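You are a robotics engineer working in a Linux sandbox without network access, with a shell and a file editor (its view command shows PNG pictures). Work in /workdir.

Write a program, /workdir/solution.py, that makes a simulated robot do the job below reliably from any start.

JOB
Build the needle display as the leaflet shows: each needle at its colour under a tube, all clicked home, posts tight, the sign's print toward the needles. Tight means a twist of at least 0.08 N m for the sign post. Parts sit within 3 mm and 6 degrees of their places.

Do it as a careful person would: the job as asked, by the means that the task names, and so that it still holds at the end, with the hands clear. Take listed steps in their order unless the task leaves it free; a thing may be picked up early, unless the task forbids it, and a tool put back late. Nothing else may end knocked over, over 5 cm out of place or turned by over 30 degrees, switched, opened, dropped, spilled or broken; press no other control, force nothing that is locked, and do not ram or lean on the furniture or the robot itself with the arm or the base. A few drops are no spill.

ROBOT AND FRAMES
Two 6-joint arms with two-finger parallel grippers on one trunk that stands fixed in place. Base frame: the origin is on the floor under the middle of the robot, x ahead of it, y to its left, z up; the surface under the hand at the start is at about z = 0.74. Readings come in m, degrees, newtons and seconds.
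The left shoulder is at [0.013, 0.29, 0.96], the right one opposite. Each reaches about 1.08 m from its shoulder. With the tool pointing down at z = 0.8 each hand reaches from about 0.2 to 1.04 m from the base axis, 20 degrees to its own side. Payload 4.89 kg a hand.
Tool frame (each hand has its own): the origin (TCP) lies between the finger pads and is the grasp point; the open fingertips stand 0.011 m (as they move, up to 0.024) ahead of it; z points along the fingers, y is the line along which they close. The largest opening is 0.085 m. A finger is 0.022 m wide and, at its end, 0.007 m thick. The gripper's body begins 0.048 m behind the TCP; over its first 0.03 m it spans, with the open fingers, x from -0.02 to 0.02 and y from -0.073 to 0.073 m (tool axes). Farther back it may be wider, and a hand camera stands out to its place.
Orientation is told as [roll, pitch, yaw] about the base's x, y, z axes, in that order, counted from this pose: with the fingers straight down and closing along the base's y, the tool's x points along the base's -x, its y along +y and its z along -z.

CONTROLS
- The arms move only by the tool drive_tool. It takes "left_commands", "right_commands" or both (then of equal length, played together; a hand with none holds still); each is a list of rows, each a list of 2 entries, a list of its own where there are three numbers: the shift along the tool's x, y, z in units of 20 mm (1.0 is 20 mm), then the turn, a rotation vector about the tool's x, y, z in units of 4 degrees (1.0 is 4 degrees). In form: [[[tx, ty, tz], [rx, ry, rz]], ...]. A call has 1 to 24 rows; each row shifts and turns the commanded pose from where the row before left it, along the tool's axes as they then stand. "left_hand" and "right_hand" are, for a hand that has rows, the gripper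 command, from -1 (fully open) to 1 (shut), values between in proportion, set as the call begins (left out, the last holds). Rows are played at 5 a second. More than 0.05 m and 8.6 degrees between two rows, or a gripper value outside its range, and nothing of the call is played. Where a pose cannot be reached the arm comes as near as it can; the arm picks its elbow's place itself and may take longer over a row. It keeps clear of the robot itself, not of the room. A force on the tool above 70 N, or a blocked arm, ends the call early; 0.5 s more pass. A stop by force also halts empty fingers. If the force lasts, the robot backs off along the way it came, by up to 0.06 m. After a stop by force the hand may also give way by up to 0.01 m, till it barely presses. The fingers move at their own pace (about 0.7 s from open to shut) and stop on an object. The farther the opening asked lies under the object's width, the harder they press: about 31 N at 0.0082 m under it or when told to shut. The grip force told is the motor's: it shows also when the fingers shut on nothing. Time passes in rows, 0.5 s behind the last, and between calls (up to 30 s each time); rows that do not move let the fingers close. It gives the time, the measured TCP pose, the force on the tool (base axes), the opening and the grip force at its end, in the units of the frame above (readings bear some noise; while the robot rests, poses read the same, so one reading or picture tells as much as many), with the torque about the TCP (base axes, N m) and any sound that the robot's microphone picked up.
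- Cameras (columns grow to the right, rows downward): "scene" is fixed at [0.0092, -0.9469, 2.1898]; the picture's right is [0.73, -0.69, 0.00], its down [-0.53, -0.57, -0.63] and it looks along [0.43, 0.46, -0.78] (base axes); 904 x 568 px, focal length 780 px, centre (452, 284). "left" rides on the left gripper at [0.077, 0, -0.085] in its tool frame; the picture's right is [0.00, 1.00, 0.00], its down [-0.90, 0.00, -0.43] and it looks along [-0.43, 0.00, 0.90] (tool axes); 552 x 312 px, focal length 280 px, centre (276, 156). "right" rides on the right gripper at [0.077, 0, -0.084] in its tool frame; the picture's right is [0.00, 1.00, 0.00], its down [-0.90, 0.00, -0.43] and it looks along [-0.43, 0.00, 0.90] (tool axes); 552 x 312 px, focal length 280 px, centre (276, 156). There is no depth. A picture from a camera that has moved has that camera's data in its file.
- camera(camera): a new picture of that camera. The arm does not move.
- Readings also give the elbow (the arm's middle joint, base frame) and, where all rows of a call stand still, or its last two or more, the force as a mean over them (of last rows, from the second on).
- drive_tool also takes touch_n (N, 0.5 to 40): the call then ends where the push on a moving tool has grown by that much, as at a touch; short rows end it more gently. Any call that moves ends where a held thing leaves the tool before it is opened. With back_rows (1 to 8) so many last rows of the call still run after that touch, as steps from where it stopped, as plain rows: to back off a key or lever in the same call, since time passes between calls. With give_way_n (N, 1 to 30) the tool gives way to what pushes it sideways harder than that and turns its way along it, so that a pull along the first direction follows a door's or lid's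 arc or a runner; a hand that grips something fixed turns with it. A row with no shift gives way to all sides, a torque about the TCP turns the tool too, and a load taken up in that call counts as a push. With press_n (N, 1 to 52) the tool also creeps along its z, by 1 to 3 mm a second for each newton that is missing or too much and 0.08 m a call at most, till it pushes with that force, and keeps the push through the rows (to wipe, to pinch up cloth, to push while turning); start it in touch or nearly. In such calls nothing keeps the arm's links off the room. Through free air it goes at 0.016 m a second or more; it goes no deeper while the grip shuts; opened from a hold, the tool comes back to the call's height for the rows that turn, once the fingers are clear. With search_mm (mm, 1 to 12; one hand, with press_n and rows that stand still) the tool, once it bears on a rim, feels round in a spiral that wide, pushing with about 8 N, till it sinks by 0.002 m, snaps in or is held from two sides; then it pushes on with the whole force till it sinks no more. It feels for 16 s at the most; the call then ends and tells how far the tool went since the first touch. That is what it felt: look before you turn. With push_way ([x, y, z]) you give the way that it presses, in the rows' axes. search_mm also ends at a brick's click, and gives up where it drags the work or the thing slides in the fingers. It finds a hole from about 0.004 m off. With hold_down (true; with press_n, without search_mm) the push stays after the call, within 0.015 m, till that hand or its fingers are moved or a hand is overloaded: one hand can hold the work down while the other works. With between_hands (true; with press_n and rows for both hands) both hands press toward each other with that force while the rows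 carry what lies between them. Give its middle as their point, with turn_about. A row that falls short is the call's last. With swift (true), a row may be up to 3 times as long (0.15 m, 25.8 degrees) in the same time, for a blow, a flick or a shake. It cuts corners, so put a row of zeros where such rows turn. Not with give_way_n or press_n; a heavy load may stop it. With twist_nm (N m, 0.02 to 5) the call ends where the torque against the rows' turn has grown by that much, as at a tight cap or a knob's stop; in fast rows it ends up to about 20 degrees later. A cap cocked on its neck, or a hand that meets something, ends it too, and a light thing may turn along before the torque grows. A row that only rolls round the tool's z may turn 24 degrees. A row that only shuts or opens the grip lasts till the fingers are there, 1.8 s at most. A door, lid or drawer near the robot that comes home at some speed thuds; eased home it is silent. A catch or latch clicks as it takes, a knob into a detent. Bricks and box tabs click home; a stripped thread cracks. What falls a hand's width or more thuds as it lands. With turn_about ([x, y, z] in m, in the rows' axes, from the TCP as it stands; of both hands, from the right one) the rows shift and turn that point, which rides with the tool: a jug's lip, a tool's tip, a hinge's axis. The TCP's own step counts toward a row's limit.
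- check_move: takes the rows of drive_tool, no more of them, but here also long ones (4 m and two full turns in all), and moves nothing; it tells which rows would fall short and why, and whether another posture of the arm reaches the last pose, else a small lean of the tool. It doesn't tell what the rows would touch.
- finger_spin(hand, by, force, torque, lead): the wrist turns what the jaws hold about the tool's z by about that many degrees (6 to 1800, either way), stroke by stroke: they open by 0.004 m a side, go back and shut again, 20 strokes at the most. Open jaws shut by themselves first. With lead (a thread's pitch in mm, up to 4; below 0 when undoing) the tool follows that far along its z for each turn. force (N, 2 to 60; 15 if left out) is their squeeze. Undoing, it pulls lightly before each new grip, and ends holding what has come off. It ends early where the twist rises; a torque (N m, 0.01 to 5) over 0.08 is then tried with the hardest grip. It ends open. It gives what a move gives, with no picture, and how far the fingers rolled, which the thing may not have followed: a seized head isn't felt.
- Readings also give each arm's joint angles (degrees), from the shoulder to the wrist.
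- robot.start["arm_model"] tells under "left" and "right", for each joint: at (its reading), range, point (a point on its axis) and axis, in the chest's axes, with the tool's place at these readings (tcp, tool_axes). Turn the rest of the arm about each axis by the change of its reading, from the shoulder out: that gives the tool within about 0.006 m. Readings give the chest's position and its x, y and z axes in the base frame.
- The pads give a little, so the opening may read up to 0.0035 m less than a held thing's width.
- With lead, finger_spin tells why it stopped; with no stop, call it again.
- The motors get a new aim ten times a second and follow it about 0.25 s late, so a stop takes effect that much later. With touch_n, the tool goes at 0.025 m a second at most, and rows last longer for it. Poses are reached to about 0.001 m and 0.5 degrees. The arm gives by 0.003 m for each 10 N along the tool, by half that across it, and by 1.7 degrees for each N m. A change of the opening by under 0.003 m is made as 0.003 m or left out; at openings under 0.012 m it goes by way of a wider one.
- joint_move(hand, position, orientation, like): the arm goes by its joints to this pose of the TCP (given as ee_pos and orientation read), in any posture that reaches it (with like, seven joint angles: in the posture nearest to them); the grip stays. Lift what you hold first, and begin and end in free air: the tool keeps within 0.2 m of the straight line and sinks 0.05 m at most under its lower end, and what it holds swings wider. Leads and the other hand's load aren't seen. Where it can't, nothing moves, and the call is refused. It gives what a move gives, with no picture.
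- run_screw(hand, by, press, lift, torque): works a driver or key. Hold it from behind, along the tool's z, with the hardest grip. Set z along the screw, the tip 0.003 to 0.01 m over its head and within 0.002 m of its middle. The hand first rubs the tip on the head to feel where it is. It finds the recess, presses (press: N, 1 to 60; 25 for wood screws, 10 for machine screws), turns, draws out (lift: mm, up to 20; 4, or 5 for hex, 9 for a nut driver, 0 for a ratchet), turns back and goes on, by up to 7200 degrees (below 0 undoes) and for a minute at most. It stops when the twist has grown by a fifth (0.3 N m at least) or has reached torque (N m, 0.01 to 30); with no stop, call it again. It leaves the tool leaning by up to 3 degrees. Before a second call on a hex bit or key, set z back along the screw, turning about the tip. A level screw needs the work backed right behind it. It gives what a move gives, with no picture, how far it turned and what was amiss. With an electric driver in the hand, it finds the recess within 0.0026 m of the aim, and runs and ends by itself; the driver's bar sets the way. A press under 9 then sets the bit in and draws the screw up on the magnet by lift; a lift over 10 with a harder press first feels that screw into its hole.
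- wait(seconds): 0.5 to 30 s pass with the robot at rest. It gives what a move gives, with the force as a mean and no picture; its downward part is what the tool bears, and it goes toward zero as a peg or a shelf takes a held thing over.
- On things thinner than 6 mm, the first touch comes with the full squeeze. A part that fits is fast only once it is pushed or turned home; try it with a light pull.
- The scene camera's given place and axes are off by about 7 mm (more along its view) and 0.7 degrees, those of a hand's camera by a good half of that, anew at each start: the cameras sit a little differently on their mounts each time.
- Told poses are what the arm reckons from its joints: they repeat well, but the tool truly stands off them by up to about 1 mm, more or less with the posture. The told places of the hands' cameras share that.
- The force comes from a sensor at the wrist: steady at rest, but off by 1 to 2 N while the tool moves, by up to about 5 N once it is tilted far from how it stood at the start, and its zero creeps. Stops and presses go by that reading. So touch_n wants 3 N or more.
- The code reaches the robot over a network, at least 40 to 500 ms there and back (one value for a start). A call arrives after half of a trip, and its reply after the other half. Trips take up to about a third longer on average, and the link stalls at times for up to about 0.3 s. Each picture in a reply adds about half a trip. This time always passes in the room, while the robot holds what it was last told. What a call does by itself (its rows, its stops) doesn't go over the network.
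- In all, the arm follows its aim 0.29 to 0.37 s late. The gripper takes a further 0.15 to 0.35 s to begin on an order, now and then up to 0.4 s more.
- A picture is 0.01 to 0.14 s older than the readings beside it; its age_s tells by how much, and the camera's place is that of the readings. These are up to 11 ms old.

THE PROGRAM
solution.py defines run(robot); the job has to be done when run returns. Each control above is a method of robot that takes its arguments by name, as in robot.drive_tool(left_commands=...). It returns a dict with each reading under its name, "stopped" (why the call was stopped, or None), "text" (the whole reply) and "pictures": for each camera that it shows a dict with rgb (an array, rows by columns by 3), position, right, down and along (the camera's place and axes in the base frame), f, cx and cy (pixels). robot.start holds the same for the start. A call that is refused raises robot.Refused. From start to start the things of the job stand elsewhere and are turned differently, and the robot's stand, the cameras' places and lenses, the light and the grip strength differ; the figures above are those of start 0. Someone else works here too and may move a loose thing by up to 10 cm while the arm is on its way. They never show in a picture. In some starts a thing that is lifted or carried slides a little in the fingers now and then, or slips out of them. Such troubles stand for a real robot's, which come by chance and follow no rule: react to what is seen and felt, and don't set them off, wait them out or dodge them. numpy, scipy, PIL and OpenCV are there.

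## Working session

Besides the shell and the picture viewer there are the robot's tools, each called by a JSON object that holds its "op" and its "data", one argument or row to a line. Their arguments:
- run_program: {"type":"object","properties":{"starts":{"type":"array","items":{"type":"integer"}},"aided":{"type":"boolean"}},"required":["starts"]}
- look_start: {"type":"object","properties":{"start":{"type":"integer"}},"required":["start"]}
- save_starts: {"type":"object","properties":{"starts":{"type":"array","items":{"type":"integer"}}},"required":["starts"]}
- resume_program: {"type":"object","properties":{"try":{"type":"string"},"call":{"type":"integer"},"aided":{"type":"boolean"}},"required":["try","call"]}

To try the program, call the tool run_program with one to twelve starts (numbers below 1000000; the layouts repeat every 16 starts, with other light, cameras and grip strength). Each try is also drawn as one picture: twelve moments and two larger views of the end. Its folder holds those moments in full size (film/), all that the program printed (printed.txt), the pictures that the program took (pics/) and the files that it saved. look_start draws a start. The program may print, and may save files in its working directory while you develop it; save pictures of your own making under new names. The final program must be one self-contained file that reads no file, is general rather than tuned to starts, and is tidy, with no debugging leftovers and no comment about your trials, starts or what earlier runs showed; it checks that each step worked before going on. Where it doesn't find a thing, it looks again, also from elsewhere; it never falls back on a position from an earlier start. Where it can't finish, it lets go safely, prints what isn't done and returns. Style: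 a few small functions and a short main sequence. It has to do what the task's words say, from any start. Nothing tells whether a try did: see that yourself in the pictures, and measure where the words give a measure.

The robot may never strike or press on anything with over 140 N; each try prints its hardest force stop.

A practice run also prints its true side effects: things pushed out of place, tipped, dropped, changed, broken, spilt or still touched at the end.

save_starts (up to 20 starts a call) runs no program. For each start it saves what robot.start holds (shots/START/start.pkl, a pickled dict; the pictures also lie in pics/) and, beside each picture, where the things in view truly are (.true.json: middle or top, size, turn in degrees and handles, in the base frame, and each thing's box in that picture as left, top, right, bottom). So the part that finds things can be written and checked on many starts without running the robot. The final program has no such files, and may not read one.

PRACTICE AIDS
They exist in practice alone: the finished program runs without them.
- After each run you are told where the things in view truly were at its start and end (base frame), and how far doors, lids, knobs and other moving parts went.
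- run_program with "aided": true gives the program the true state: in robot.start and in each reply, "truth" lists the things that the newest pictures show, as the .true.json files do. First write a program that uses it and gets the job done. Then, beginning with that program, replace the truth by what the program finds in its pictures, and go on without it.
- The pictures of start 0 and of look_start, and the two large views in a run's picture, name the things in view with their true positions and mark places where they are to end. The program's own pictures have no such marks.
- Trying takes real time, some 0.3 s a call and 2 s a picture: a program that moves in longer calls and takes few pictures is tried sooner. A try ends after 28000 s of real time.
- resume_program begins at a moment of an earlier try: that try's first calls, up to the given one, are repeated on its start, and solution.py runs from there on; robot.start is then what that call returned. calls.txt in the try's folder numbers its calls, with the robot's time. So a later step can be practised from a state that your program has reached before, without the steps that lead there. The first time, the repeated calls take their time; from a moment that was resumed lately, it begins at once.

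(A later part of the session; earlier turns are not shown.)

View /workdir/runs/051_start211/film.png

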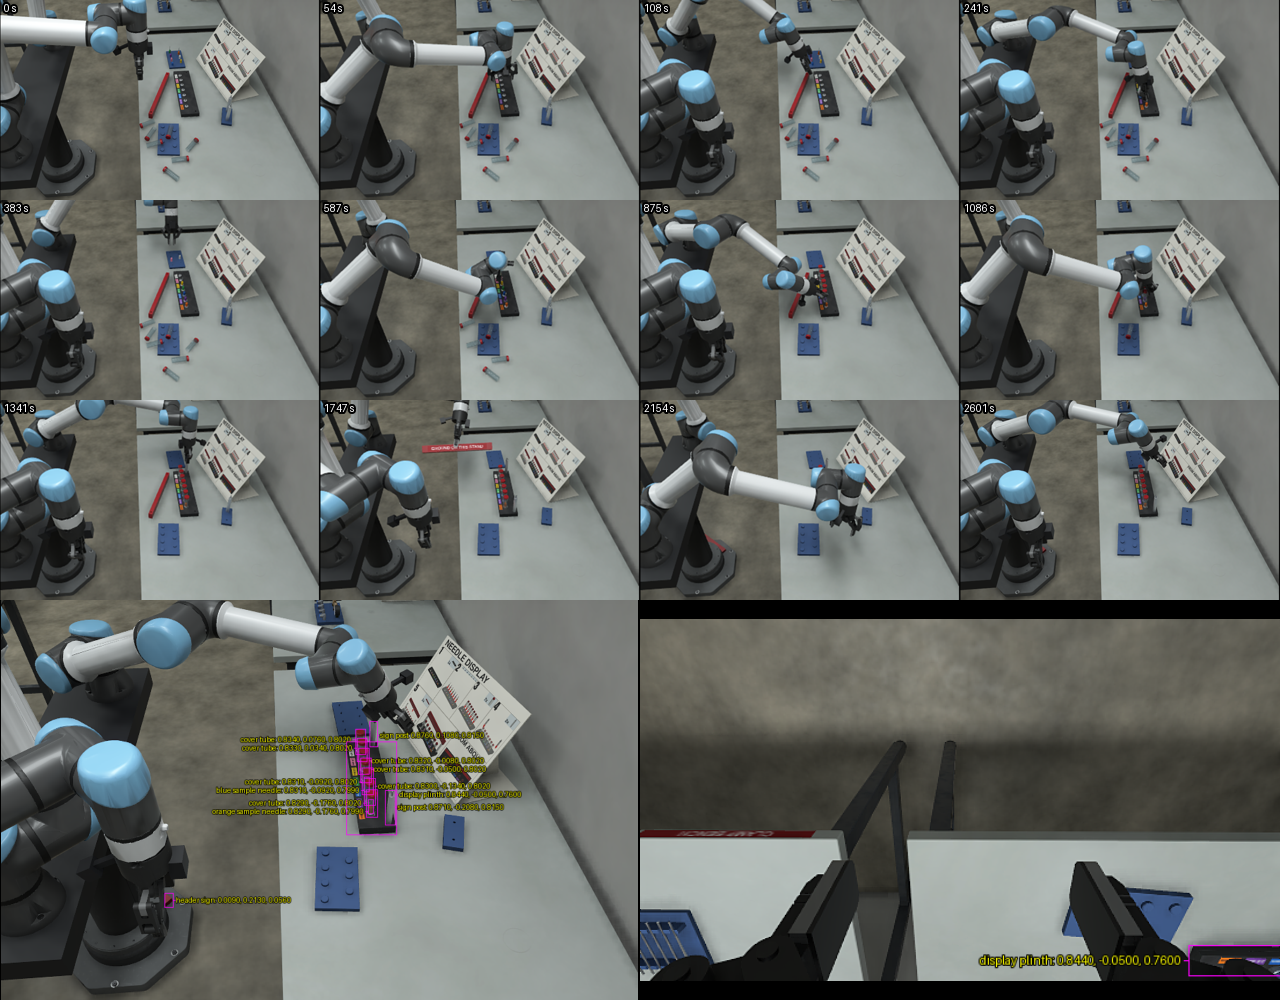

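```bash
cd /workdir; awk '$2>1640 && $2<1900' runs/051_start211/calls.txt | tr '\n' ';' | cut -c1-6000; echo; grep -n "finds no free way\|slipped out of the fingers\|^def \|^class " solution.py | tail -n 75; sed -n '/^def run/,$p' solution.py
```

```text
647 1641.3 s drive_tool;648 1644.8 s drive_tool;649 1648.2 s drive_tool;650 1648.5 s camera;651 1651.9 s drive_tool;652 1652.3 s camera;653 1655.5 s drive_tool;654 1655.8 s camera;655 1658.6 s drive_tool;656 1658.9 s camera;657 1661.9 s drive_tool;658 1662.2 s camera;659 1665.5 s drive_tool;660 1665.9 s camera;661 1668.2 s drive_tool;662 1668.5 s camera;663 1671.5 s drive_tool;664 1671.8 s camera;665 1675.0 s drive_tool;666 1675.3 s camera;667 1691.3 s drive_tool;668 1694.7 s drive_tool;669 1700.6 s drive_tool;670 1702.8 s drive_tool;671 1703.1 s camera;672 1708.7 s drive_tool;673 1709.0 s camera;674 1710.7 s drive_tool;675 1713.0 s drive_tool;676 1715.2 s drive_tool;677 1717.4 s drive_tool;678 1723.2 s drive_tool;679 1724.6 s drive_tool;680 1730.5 s drive_tool;681 1731.6 s drive_tool;682 1735.6 s drive_tool;683 1737.6 s drive_tool;684 1739.1 s drive_tool;685 1741.1 s drive_tool;686 1747.5 s drive_tool;687 1749.6 s drive_tool;688 1755.1 s drive_tool;689 1756.2 s drive_tool;690 1757.4 s drive_tool;691 1758.6 s drive_tool;692 1759.8 s drive_tool;693 1762.6 s drive_tool;694 1764.1 s drive_tool;695 1765.7 s drive_tool;696 1771.5 s drive_tool;697 1771.8 s camera;698 1776.7 s drive_tool;699 1777.0 s camera;700 1782.7 s drive_tool;701 1783.0 s camera;702 1784.7 s drive_tool;703 1785.9 s drive_tool;704 1788.5 s drive_tool;705 1790.0 s drive_tool;706 1792.9 s drive_tool;707 1795.4 s drive_tool;708 1796.6 s drive_tool;709 1798.1 s drive_tool;710 1799.3 s drive_tool;711 1800.8 s drive_tool;712 1802.0 s drive_tool;713 1803.5 s drive_tool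;714 1809.3 s drive_tool;715 1810.9 s drive_tool;716 1814.3 s drive_tool;717 1814.7 s camera;718 1818.1 s drive_tool;719 1818.4 s camera;720 1821.7 s drive_tool;721 1822.0 s camera;722 1824.8 s drive_tool;723 1825.2 s camera;724 1828.1 s drive_tool;725 1828.5 s camera;726 1831.5 s drive_tool;727 1831.8 s camera;728 1834.0 s drive_tool;729 1834.3 s camera;730 1837.4 s drive_tool;731 1837.7 s camera;732 1840.9 s drive_tool;733 1841.2 s camera;734 1842.6 s drive_tool;735 1848.5 s drive_tool;736 1851.0 s drive_tool;737 1851.3 s camera;738 1854.3 s drive_tool;739 1854.6 s camera;740 1857.6 s drive_tool;741 1857.9 s camera;742 1861.5 s drive_tool;743 1861.9 s camera;744 1864.9 s drive_tool;745 1865.2 s camera;746 1868.4 s drive_tool;747 1868.7 s camera;748 1871.1 s drive_tool;749 1871.5 s camera;750 1874.6 s drive_tool;751 1874.9 s camera;752 1878.2 s drive_tool;753 1878.5 s camera;754 1880.9 s drive_tool;755 1886.8 s drive_tool;756 1891.6 s drive_tool;757 1895.0 s drive_tool;758 1895.3 s camera;759 1898.8 s drive_tool;760 1899.1 s camera;

700:def rank(rod):
705:def find_rods(views, kind, count, others):
723:def find_on_seats(views, kind, seats):
731:def from_above(views):
742:def patches(plan, paint, least_area):
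749:def find_boards(plan, views):
763:def fit_sign(sign, views, released):
776:def level_signs(plan):
784:def propped_signs(views):
802:def find_sign(plan, views, released):
810:def lettering(sign, side, views):
818:def find_leaflet(plan):
840:class Bench:
883:def room(arm, postures, opening, things, held=None):
897:def route(arm, goal, opening, things):
912:def go(bench, arm, goal, opening=None):
920:def park(bench, arm):
926:def travel(bench, arm, goal, opening=None):
929:        raise Trouble('the %s arm finds no free way' % arm.side)
932:def gaze(point, distance, heading, lean):
938:def look_at(bench, arm, point, distance, heading=0, lean=5):
951:def sweep(bench, arm, heading):
960:def best_base(views):
967:def learn_camera(bench, arm, views):
976:def blank(views, outlines):
982:def find_parts(bench, views, plan, kind):
1000:def survey(bench, headings):
1037:def best(options):
1041:def grasp_on(width, height, lean, depth, corner=0, flip=0):
1047:def spun(grasp, angle):
1051:def seating_grasps(part):
1064:def sign_grasps(roll):
1072:def carrying_grasps(part):
1090:def access(arm, part_pose, kind, grasp, play, things):
1102:def direct_plans(bench, arm, parts, seat):
1121:def inland(area, points):
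1127:def resting_places(bench, arm, kind, standing):
1143:def detour_plans(bench, arm, parts, _):
1158:def righting_plans(bench, arm, parts, _):
1168:def choose(bench, names):
1189:def feel_to(arm, pose, force=4, step=0.005):
1197:def find_base(bench, arm, seat):
1209:def blank_foreground(views, part, things):
1217:def look_closely(bench, plan):
1234:def reach_down(bench, arm, tool, rise):
1242:def way_up(bench, arm, tool, rise):
1253:def take_hold(arm, part, grasp):
1263:def pick_up(bench, plan):
1274:def let_go(arm):
1282:def set_down(bench, arm, goal):
1291:def lay_down(bench, plan, _):
1297:def hand_over(bench, plan, _):
1315:def put_aside(bench, arm):
1325:def pushes(block, part):
1337:def make_room(bench):
1359:def push(arm, force):
1363:def search(arm, force, width):
1368:def height_over(arm, tool):
1372:def click_home(arm, tool):
1387:def find_hole(arm, tool):
1406:def slip_on(arm, tool):
1418:def hover(bench, arm, goal):
1426:def seat_held(bench, arm, tool, name):
1436:def insert(bench, plan, name):
1448:def press_again(bench, name):
1469:def make_up_for_pops(bench):
1480:def fill(bench, names):
1499:def stroke(post, lean, start, sweep):
1506:def best_stroke(bench, arm, post):
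1517:def tighten(bench, name):
1549:def inspect(bench):
1563:def build(bench, setbacks):
1579:def free_hand(bench, arm):
1588:def worked(robot, step, *arguments):
1597:def run(robot):
def run(robot):
    bench, setbacks, most = Bench(robot), 0, 0
    while setbacks < len(SURVEY_HEADINGS):
        if worked(robot, build, bench, setbacks):
            return
        for arm in bench.arms:
            worked(robot, free_hand, bench, arm)
        setbacks = 1 if len(bench.fitted) > most else setbacks + 1
        most = max(most, len(bench.fitted))
    loose_posts = [name + ' tight' for name in ('left post', 'right post') if name not in bench.tight]
    print('Not done:', ', '.join(bench.lacking() + loose_posts) or 'the last check')
```

```bash
cd /workdir; python3 - <<'E'
import glob,os,re
from PIL import Image, ImageDraw
d='runs/051_start211'
T={}
for l in open(d+'/calls.txt'):
    p=l.split()
    if p and p[0].isdigit(): T[int(p[0])]=float(p[1])
fs=[]
for f in glob.glob(d+'/pics/*.png'):
    n=int(os.path.basename(f).split('_')[0])
    if 1690<=T.get(n,0)<=1860: fs.append((n,f))
fs.sort()
print(len(fs),[(n,os.path.basename(f),T[n]) for n,f in fs])
fs=fs[:36]
W,H=276,156
im=Image.new('RGB',(W*6,H*((len(fs)+5)//6)))
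for i,(n,f) in enumerate(fs):
    t=Image.open(f).convert('RGB').resize((W,H))
    ImageDraw.Draw(t).text((2,2),f'{os.path.basename(f)} {T[n]:.0f}s',fill=(255,255,0))
    im.paste(t,((i%6)*W,(i//6)*H))
im.save('/tmp/m211.png')
E
```

```text
23 [(670, '670_right.png', 1702.8), (673, '673_right.png', 1709.0), (675, '675_right.png', 1713.0), (689, '689_right.png', 1756.2), (691, '691_right.png', 1758.6), (693, '693_right.png', 1762.6), (695, '695_right.png', 1765.7), (697, '697_right.png', 1771.8), (699, '699_right.png', 1777.0), (701, '701_right.png', 1783.0), (703, '703_right.png', 1785.9), (705, '705_right.png', 1790.0), (710, '710_left.png', 1799.3), (712, '712_left.png', 1802.0), (714, '714_left.png', 1809.3), (717, '717_left.png', 1814.7), (719, '719_left.png', 1818.4), (721, '721_left.png', 1822.0), (723, '723_left.png', 1825.2), (725, '725_left.png', 1828.5), (727, '727_left.png', 1831.8), (732, '732_right.png', 1840.9), (734, '734_right.png', 1842.6)]
```

View /tmp/m211.png

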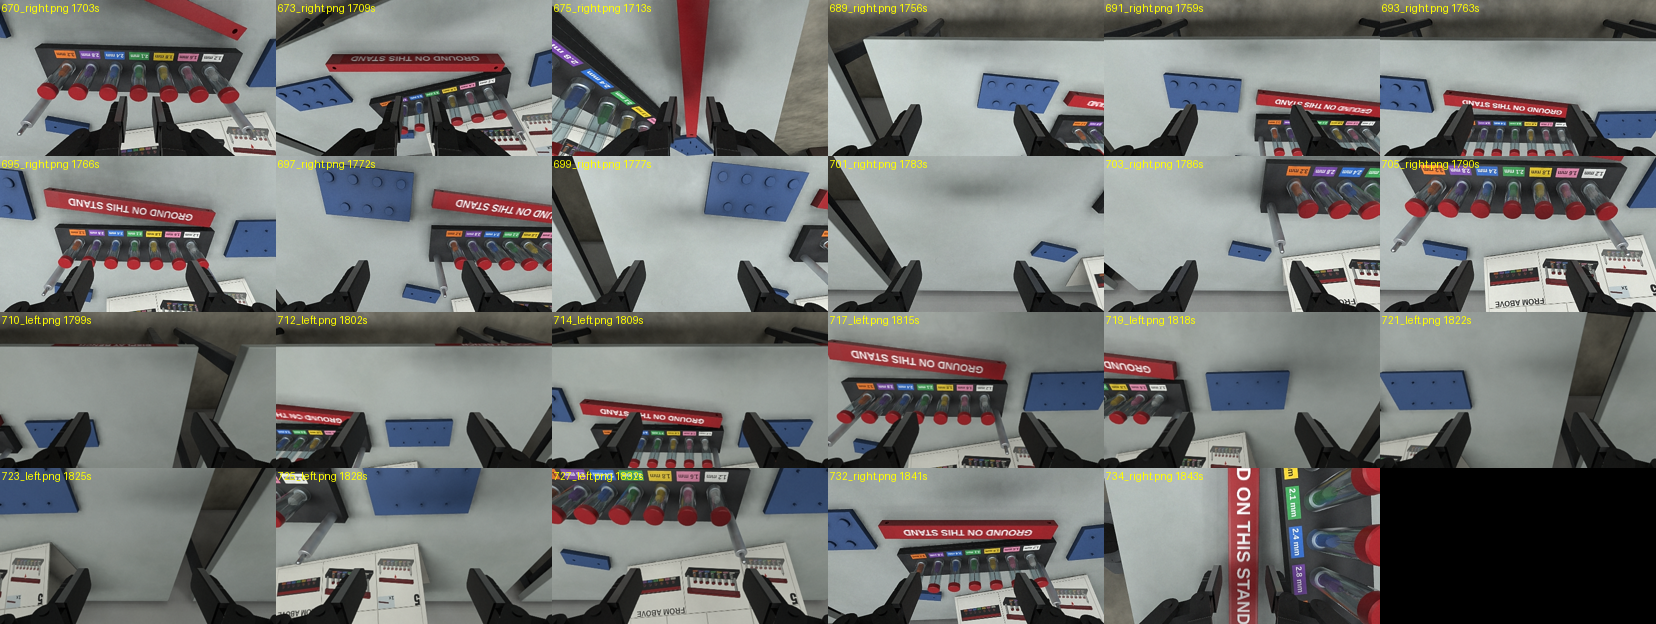

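```bash
cd /workdir; python3 - <<'E'
import glob,os
from PIL import Image, ImageDraw
d='runs/051_start211'
fs=sorted((int(os.path.basename(f).split('_')[0]),f) for f in glob.glob(d+'/pics/*.png'))
fs=[x for x in fs if x[0]>=732][:42]
W,H=276,156
im=Image.new('RGB',(W*6,H*((len(fs)+5)//6)))
for i,(n,f) in enumerate(fs):
    t=Image.open(f).convert('RGB').resize((W,H))
    ImageDraw.Draw(t).text((2,2),os.path.basename(f),fill=(255,255,0))
    im.paste(t,((i%6)*W,(i//6)*H))
im.save('/tmp/m211b.png')
print([n for n,_ in fs])
E
sed -n '1253,1323p;1579,1596p' solution.py; head -5 runs/051_start211/calls.txt; grep -v "drive_tool\|camera" runs/051_start211/calls.txt | tail -n 12; awk '$2>1480 && $2<2160' runs/051_start211/calls.txt | awk '{printf "%s:%s%s ", $1,$2,substr($4,1,1)}'
```

```text
[732, 734, 759, 761, 763, 779, 781, 783, 785, 787, 789, 791, 793, 796, 800, 802, 804, 806, 808, 810, 812, 814, 816, 821, 823, 825, 827, 829, 831, 833, 835, 837, 841, 843, 846, 848, 850, 852, 854, 856, 858, 861]
def take_hold(arm, part, grasp):
    """Shuts the fingers on a part, which centres it between them."""
    held = Thing(part.kind, inverse(arm.pose) @ part.pose)
    held.pose[1, 3] = inverse(grasp.pose)[1, 3]
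    arm.grip(0)
    if abs(arm.opening - grasp.width) > 0.004:
        raise Trouble('the fingers did not get hold of a part')
    arm.held, arm.source = held, part.pose


def pick_up(bench, plan):
    arm, part = plan.arm, plan.part
    tool, rise = part.pose @ plan.grasp.pose, HANDLING[part.kind].rise
    reach_down(bench, arm, tool, rise)
    take_hold(arm, part, plan.grasp)
    bench.loose.remove(part)
    if part.kind in COLOURS and part.standing:
        bench.pegs.append(Thing('peg', part.pose))
    arm.drive([raised(tool, z) for z in (0.003, 0.008, 0.016)] + way_up(bench, arm, tool, rise))


def let_go(arm):
    """Opens the fingers a little and leaves upwards."""
    rise = HANDLING[arm.held.kind].rise
    arm.part_gone()
    arm.grip(arm.opening + NARROW)
    arm.move(backed(arm.pose, rise), 0.015)


def set_down(bench, arm, goal):
    tool, kind = goal @ inverse(arm.held.pose), arm.held.kind
    travel(bench, arm, raised(tool, HANDLING[kind].rise))
    arm.settle(raised(tool, HANDLING[kind].rise))
    feel_to(arm, raised(tool, -0.008), 3)
    bench.loose.append(Thing(kind, goal))
    let_go(arm)


def lay_down(bench, plan, _):
    pick_up(bench, plan)
    set_down(bench, plan.arm, plan.goal)
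    bench.detours.append((plan.arm, len(bench.fitted)))


def hand_over(bench, plan, _):
    """Stands a fallen sign up: the other arm takes it by its top edge and sets it down."""
    giver, taker = plan.arm, bench.other(plan.arm)
    pick_up(bench, plan)
    travel(bench, giver, plan.goal @ inverse(giver.held.pose))
    sign = Thing('sign', giver.pose @ giver.held.pose)
    _, grasp = best((taker.joints(sign.pose @ grasp.pose, -6) is not None, grasp)
                    for grasp in seating_grasps(Thing('sign', np.eye(4))))
    tool = sign.pose @ grasp.pose
    if not go(bench, taker, tool @ shift(0, 0, -0.07), 0.045) or feel_to(taker, tool) > 0.003:
        raise Trouble('the second hand does not get to the sign')
    take_hold(taker, sign, grasp)
    giver.held, taker.source = None, bench.base @ shift(-0.1, 0, TABLE - BASE_TOP)
    giver.grip(0.06)
    giver.move(giver.pose @ shift(0, 0, -0.07), 0.015)
    put_aside(bench, taker)


def put_aside(bench, arm):
    """Sets what an arm holds down on bare table, upright or lying as the part and the grasp allow."""
    part, grasp, things = arm.held, Grasp(inverse(arm.held.pose), arm.opening), bench.things()
    for standing in {'post': [False], 'sign': [True]}.get(part.kind, [True, False]):
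        for pose, angle in itertools.product(resting_places(bench, arm, part.kind, standing), part.spins):
            if access(arm, raised(pose, 0.008), part.kind, spun(grasp, angle), NARROW, things) > 0.002:
                return set_down(bench, arm, pose @ turn('z', angle))
    set_down(bench, arm, arm.source)

def free_hand(bench, arm):
    """Leaves a hand empty and well above the table."""
    if not arm.held:
        arm.grip(arm.opening + NARROW)
    arm.move(raised(arm.pose, max(0, TABLE + 0.16 - arm.pose[2, 3])), 0.015)
    if arm.held:
        put_aside(bench, arm)


def worked(robot, step, *arguments):
    try:
        step(*arguments)
    except (Trouble, ValueError, IndexError, robot.Refused) as trouble:
        print('Setback: %s.' % trouble)
        return False
    return True


1 1.7 s drive_tool
2 7.2 s drive_tool
3 10.4 s drive_tool
4 10.7 s camera
5 14.1 s drive_tool
579:1480.9d 580:1482.9d 581:1486.6d 582:1488.1d 583:1493.9d 584:1495.9d 585:1499.5d 586:1501.1d 587:1506.9d 588:1508.9d 589:1512.5d 590:1514.3d 591:1520.0d 592:1522.0d 593:1525.6d 594:1527.4d 595:1533.5d 596:1535.5d 597:1539.0d 598:1540.6d 599:1546.4d 600:1548.4d 601:1551.9d 602:1553.7d 603:1557.1d 604:1558.7d 605:1561.0d 606:1562.6d 607:1563.9d 608:1565.5d 609:1567.2d 610:1570.3d 611:1570.6c 612:1573.8d 613:1574.1c 614:1579.8d 615:1580.1c 616:1581.8d 617:1583.0d 618:1585.6d 619:1587.1d 620:1589.6d 621:1592.3d 622:1593.4d 623:1595.0d 624:1596.2d 625:1598.2d 626:1599.3d 627:1601.5d 628:1606.5d 629:1606.9c 630:1610.3d 631:1610.6c 632:1613.8d 633:1614.1c 634:1616.8d 635:1617.2c 636:1620.2d 637:1620.5c 638:1623.7d 639:1623.9c 640:1626.2d 641:1626.4c 642:1629.5d 643:1629.9c 644:1633.1d 645:1633.4c 646:1635.5d 647:1641.3d 648:1644.8d 649:1648.2d 650:1648.5c 651:1651.9d 652:1652.3c 653:1655.5d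 654:1655.8c 655:1658.6d 656:1658.9c 657:1661.9d 658:1662.2c 659:1665.5d 660:1665.9c 661:1668.2d 662:1668.5c 663:1671.5d 664:1671.8c 665:1675.0d 666:1675.3c 667:1691.3d 668:1694.7d 669:1700.6d 670:1702.8d 671:1703.1c 672:1708.7d 673:1709.0c 674:1710.7d 675:1713.0d 676:1715.2d 677:1717.4d 678:1723.2d 679:1724.6d 680:1730.5d 681:1731.6d 682:1735.6d 683:1737.6d 684:1739.1d 685:1741.1d 686:1747.5d 687:1749.6d 688:1755.1d 689:1756.2d 690:1757.4d 691:1758.6d 692:1759.8d 693:1762.6d 694:1764.1d 695:1765.7d 696:1771.5d 697:1771.8c 698:1776.7d 699:1777.0c 700:1782.7d 701:1783.0c 702:1784.7d 703:1785.9d 704:1788.5d 705:1790.0d 706:1792.9d 707:1795.4d 708:1796.6d 709:1798.1d 710:1799.3d 711:1800.8d 712:1802.0d 713:1803.5d 714:1809.3d 715:1810.9d 716:1814.3d 717:1814.7c 718:1818.1d 719:1818.4c 720:1821.7d 721:1822.0c 722:1824.8d 723:1825.2c 724:1828.1d 725:1828.5c 726:1831.5d 727:1831.8c 728:1834.0d 729:1834.3c 730:1837.4d 731:1837.7c 732:1840.9d 733:1841.2c 734:1842.6d 735:1848.5d 736:1851.0d 737:1851.3c 738:1854.3d 739:1854.6c 740:1857.6d 741:1857.9c 742:1861.5d 743:1861.9c 744:1864.9d 745:1865.2c 746:1868.4d 747:1868.7c 748:1871.1d 749:1871.5c 750:1874.6d 751:1874.9c 752:1878.2d 753:1878.5c 754:1880.9d 755:1886.8d 756:1891.6d 757:1895.0d 758:1895.3c 759:1898.8d 760:1899.1c 761:1902.3d 762:1902.6c 763:1905.4d 764:1905.7c 765:1908.7d 766:1909.1c 767:1912.0d 768:1912.4c 769:1914.7d 770:1915.0c 771:1918.1d 772:1918.3c 773:1921.4d 774:1921.7c 775:1923.0d 776:1929.0d 777:1931.5d 778:1931.8c 779:1934.8d 780:1935.2c 781:1938.2d 782:1938.5c 783:1942.1d 784:1942.4c 785:1945.4d 786:1945.8c 787:1948.9d 788:1949.2c 789:1951.7d 790:1952.0c 791:1955.0d 792:1955.3c 793:1958.5d 794:1958.8c 795:1985.5d 796:1988.8d 797:1989.1c 798:1994.7d 799:1995.0c 800:1996.8d 801:1998.0d 802:1999.2d 803:2000.3d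 804:2002.7d 805:2004.5d 806:2007.1d 807:2013.0d 808:2018.9d 809:2020.0d 810:2024.0d 811:2025.7d 812:2027.3d 813:2029.3d 814:2035.8d 815:2037.8d 816:2042.1d 817:2043.3d 818:2044.5d 819:2051.5d 820:2056.1d 821:2056.4c 822:2059.9d 823:2060.2c 824:2063.2d 825:2063.6c 826:2066.3d 827:2066.7c 828:2069.9d 829:2070.2c 830:2073.3d 831:2073.6c 832:2076.0d 833:2076.3c 834:2079.4d 835:2079.7c 836:2083.0d 837:2083.3c 838:2085.0d 839:2091.1d 840:2095.3d 841:2099.1d 842:2099.4c 843:2102.8d 844:2103.1c 845:2106.1d 846:2106.4c 847:2109.2d 848:2109.5c 849:2112.5d 850:2112.8c 851:2115.8d 852:2116.1c 853:2118.6d 854:2118.9c 855:2122.1d 856:2122.4c 857:2125.6d 858:2125.9c 859:2134.8d 860:2135.9d 861:2137.1d 862:2143.4d 863:2147.8d 864:2153.9d 865:2156.2d 866:2157.4d 867:2158.5d 868:2159.7d 
```

View /tmp/m211b.png

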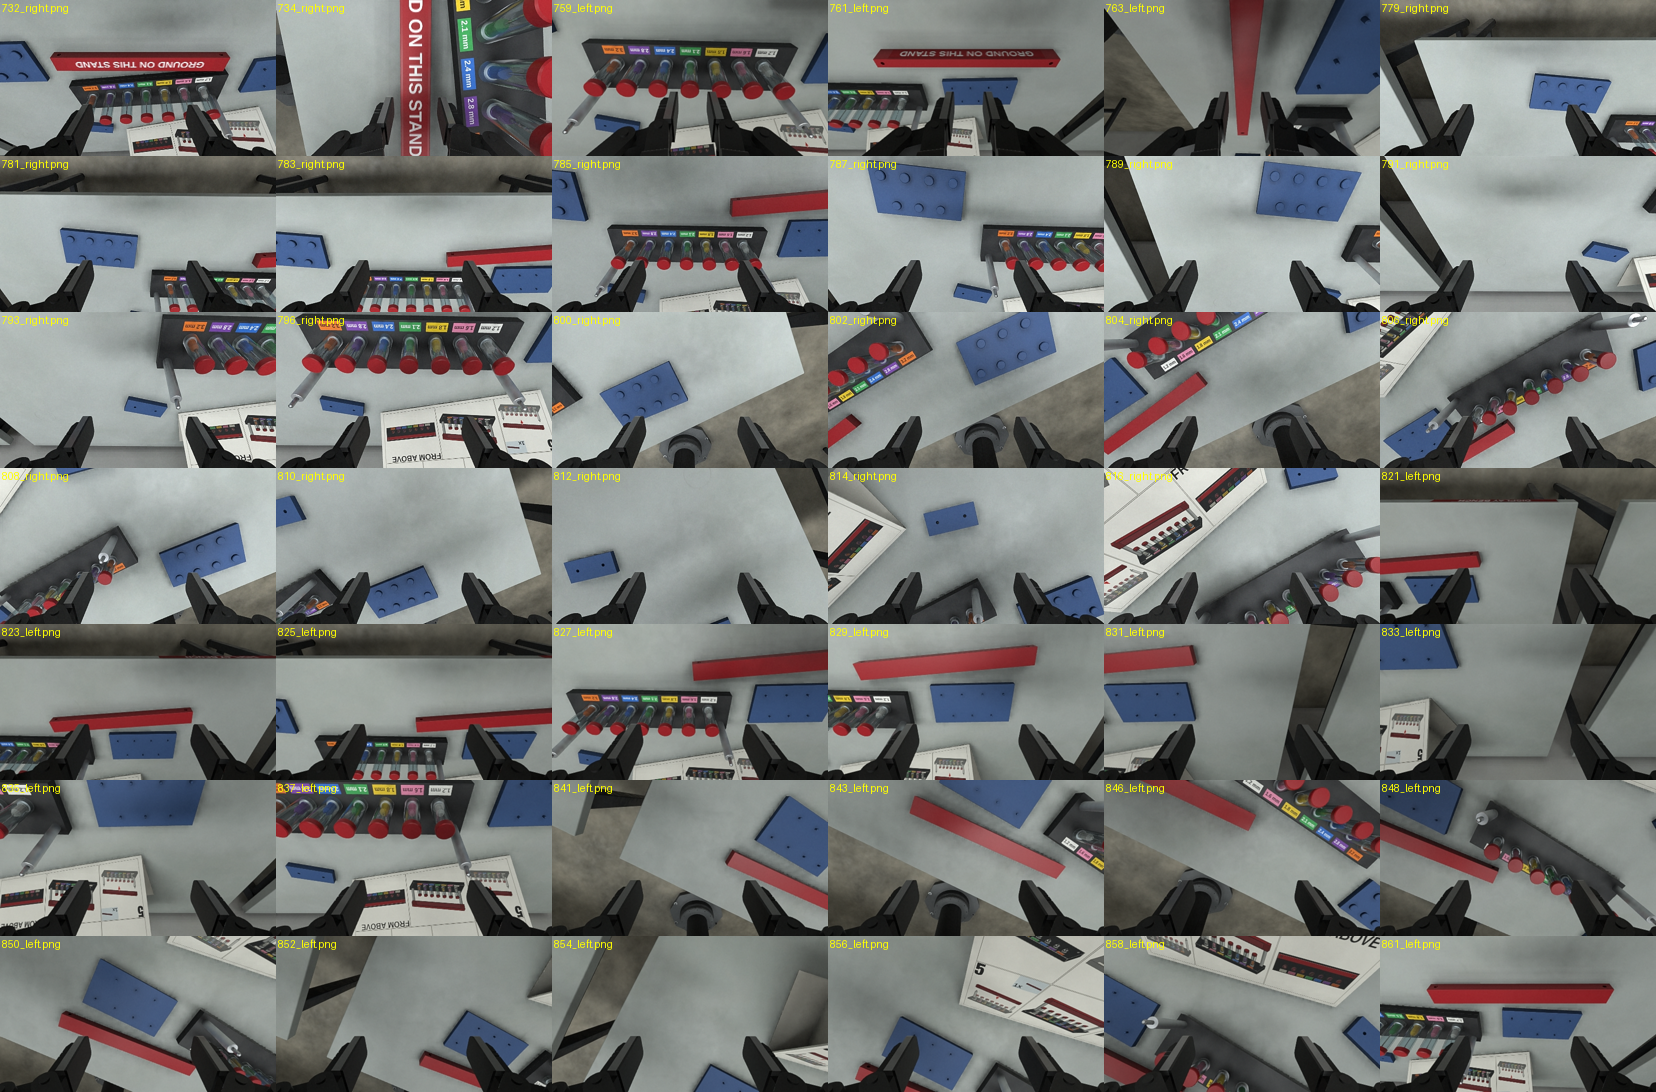

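```bash
cd /workdir; python3 - <<'E'
import glob,os
from PIL import Image, ImageDraw
d='runs/051_start211'
fs=sorted((int(os.path.basename(f).split('_')[0]),f) for f in glob.glob(d+'/pics/*.png'))
fs=[x for x in fs if x[0]>=861][:18]
W,H=276,156
im=Image.new('RGB',(W*6,H*((len(fs)+5)//6)))
for i,(n,f) in enumerate(fs):
    t=Image.open(f).convert('RGB').resize((W,H))
    ImageDraw.Draw(t).text((2,2),os.path.basename(f),fill=(255,255,0))
    im.paste(t,((i%6)*W,(i//6)*H))
im.save('/tmp/m211c.png')
print([n for n,_ in fs])
E
sed -n '912,958p;1000,1012p;1563,1578p' solution.py; grep -n "def drive" -A32 solution.py | head -70
```

```text
[861, 863, 886, 888, 890, 892, 894, 896, 898, 900, 902, 907, 909, 911, 913, 915, 917, 919]
def go(bench, arm, goal, opening=None):
    """Takes an arm through free air to a pose; tells if there was a way."""
    way = route(arm, goal, opening or arm.opening, bench.things())
    if way and arm.drive(way, opening):
        raise Trouble('the arm was stopped on its way')
    return bool(way)


def park(bench, arm):
    place = arm.mirror @ PARK @ arm.mirror
    if not near(arm.pose, place, 0.03, 10) and not go(bench, arm, place):
        raise Trouble('the %s arm finds no way back' % arm.side)


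def travel(bench, arm, goal, opening=None):
    park(bench, bench.other(arm))
    if not go(bench, arm, goal, opening):
        raise Trouble('the %s arm finds no free way' % arm.side)


def gaze(point, distance, heading, lean):
    """The tool pose from which the hand's camera sees a point clear of the fingers."""
    ray = apply(turn('y', -18), distance * UP)
    return shift(point) @ turn('yz', [-lean, heading]) @ DOWN @ shift(-ray - [0.077, 0, -0.085])


def look_at(bench, arm, point, distance, heading=0, lean=5):
    """A view of a point from about this distance, heading and lean, or from as near to them as the arm gets."""
    park(bench, bench.other(arm))
    changes = itertools.product((0, 0.04, 0.08, 0.14), (0, 20, -20, 45, -45, 90, -90), (0, 10, 20, 30, -15))
    for farther, aside, flatter in sorted(changes, key=lambda c: 400 * c[0] + abs(c[1]) + abs(c[2])):
        pose = gaze(point, distance + farther, heading + aside, lean + flatter)
        if room(arm, [arm.joints(pose)], arm.opening, bench.things(), arm.held) > 0.025 and go(bench, arm, pose):
            return arm.look()
    raise Trouble('there is no way to look at a place')


# ---------------------------------------------------------------- looking round

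def sweep(bench, arm, heading):
    """Views of an arm's half of the table, with the camera turned to this heading."""
    arm.grip(FULL_OPENING)
    side, ahead = 1 if arm.side == 'left' else -1, np.cos(np.radians(heading))
    rows = [(0.64, 5, 1), (0.78, 5, -1), (0.92, 20, 1)]
    return [look_at(bench, arm, [x + 0.04 * (1 - ahead), side * y, TABLE], 0.31, side * heading, lean * ahead)
            for x, lean, order in rows for y in (0.48, 0.26, 0.04)[::order]]

def survey(bench, headings):
    """Looks over the whole table and finds all things on it anew."""
    views = []
    for arm in bench.arms[::-1]:
        seen = [view for heading in headings for view in sweep(bench, arm, heading)]
        if not arm.camera_error.any():
            learn_camera(bench, arm, seen)
        views += seen
    plan = from_above(views)
    bench.base, bench.bare = best_base(views), (np.abs(plan) < [0.08, 0.08, 0.35]).all(-1)
    uncovered = {colour for view in views for colour in find_labels(view)}
    blank(views, [apply(bench.base, LABELS[colour] + LABEL_CORNERS) for colour in uncovered]
          + [Thing(kind, bench.base @ seat).outline for kind, seat in bench.fitted.values()])
def build(bench, setbacks):
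    """Looks round, does what is left of the leaflet's steps, and takes the hands away."""
    survey(bench, SURVEY_HEADINGS[setbacks])
    if setbacks > 2 and make_room(bench):
        survey(bench, SURVEY_HEADINGS[setbacks])
    for names in STAGES:
        fill(bench, names)
        if names[0].endswith('post'):
            if names[0] not in bench.tight:
                tighten(bench, names[0])
        elif 'sign' in names or 'sign' not in bench.released:       # a fallen sign may hide the other parts
            inspect(bench)
    for arm in bench.arms:
        park(bench, arm)


149:    def drive(self, poses, opening=None, **options):
150-        """Plays a path of tool poses; tells if it was stopped on the way."""
151-        if opening is not None:
152-            options[self.side + '_hand'] = float(np.clip(1 - 2 * opening / FULL_OPENING, -1, 1))
153-        for first in range(0, len(poses), 24):
154-            rows = as_rows([self.pose] + poses[first:first + 24])
155-            reply = self.robot.drive_tool(**{self.side + '_commands': rows}, **options)
156-            self.read(reply)
157-            self.bench.clicks += reply['text'].count('snap') - reply['text'].count('pop')
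158-            if 'pop' in reply['text']:
159-                self.bench.last_pop = self.pose
160-            if self.held and 'left the tool' in reply['text']:
161-                self.grip(0)
162-            if self.held and self.opening < 0.0012:
163-                self.part_gone()
164-                raise Trouble('a part slipped out of the fingers')
165-            if reply['stopped']:
166-                return True
167-        return False
168-
169-    def move(self, pose, step=0.04, **options):
170-        return self.drive(line(self.pose, pose, step), **options)
171-
172-    def settle(self, pose):
173-        """Moves to a pose and corrects what the joints fall short."""
174-        for _ in range(4):
175-            self.move(pose, 0.015)
176-            if near(self.pose, pose, 0.0005, 0.4):
177-                break
178-        if not near(self.pose, pose, 0.003, 2):
179-            raise Trouble('the arm does not get to its place')
180-
181-    def relax(self, unloaded):
```

View /tmp/m211c.png

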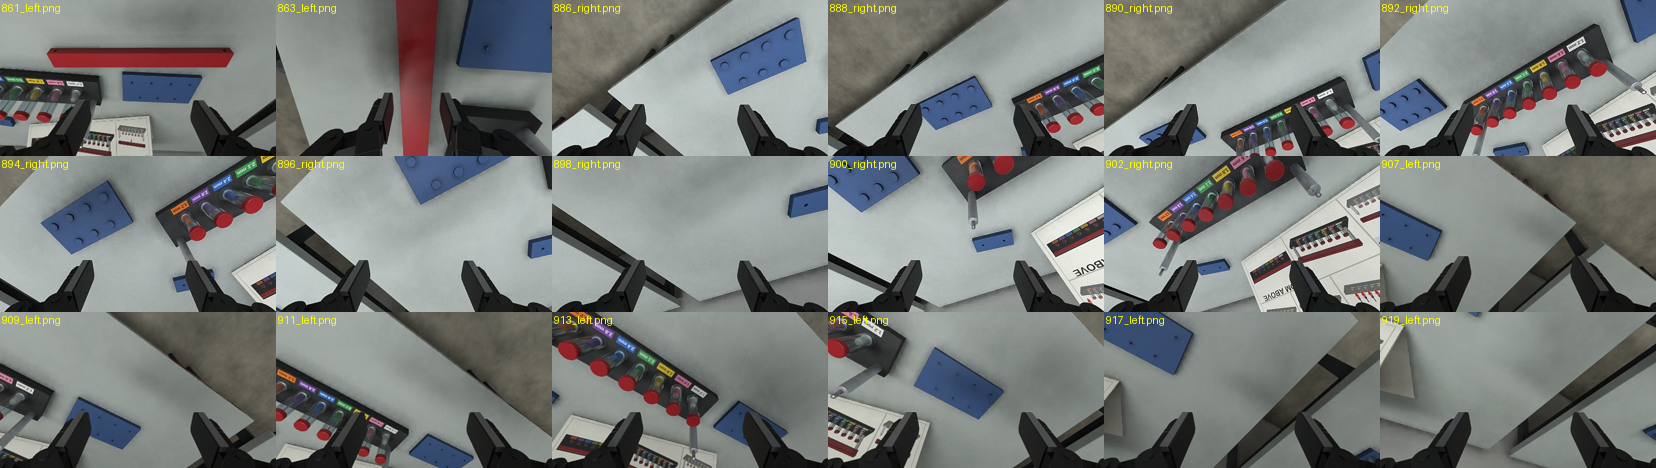

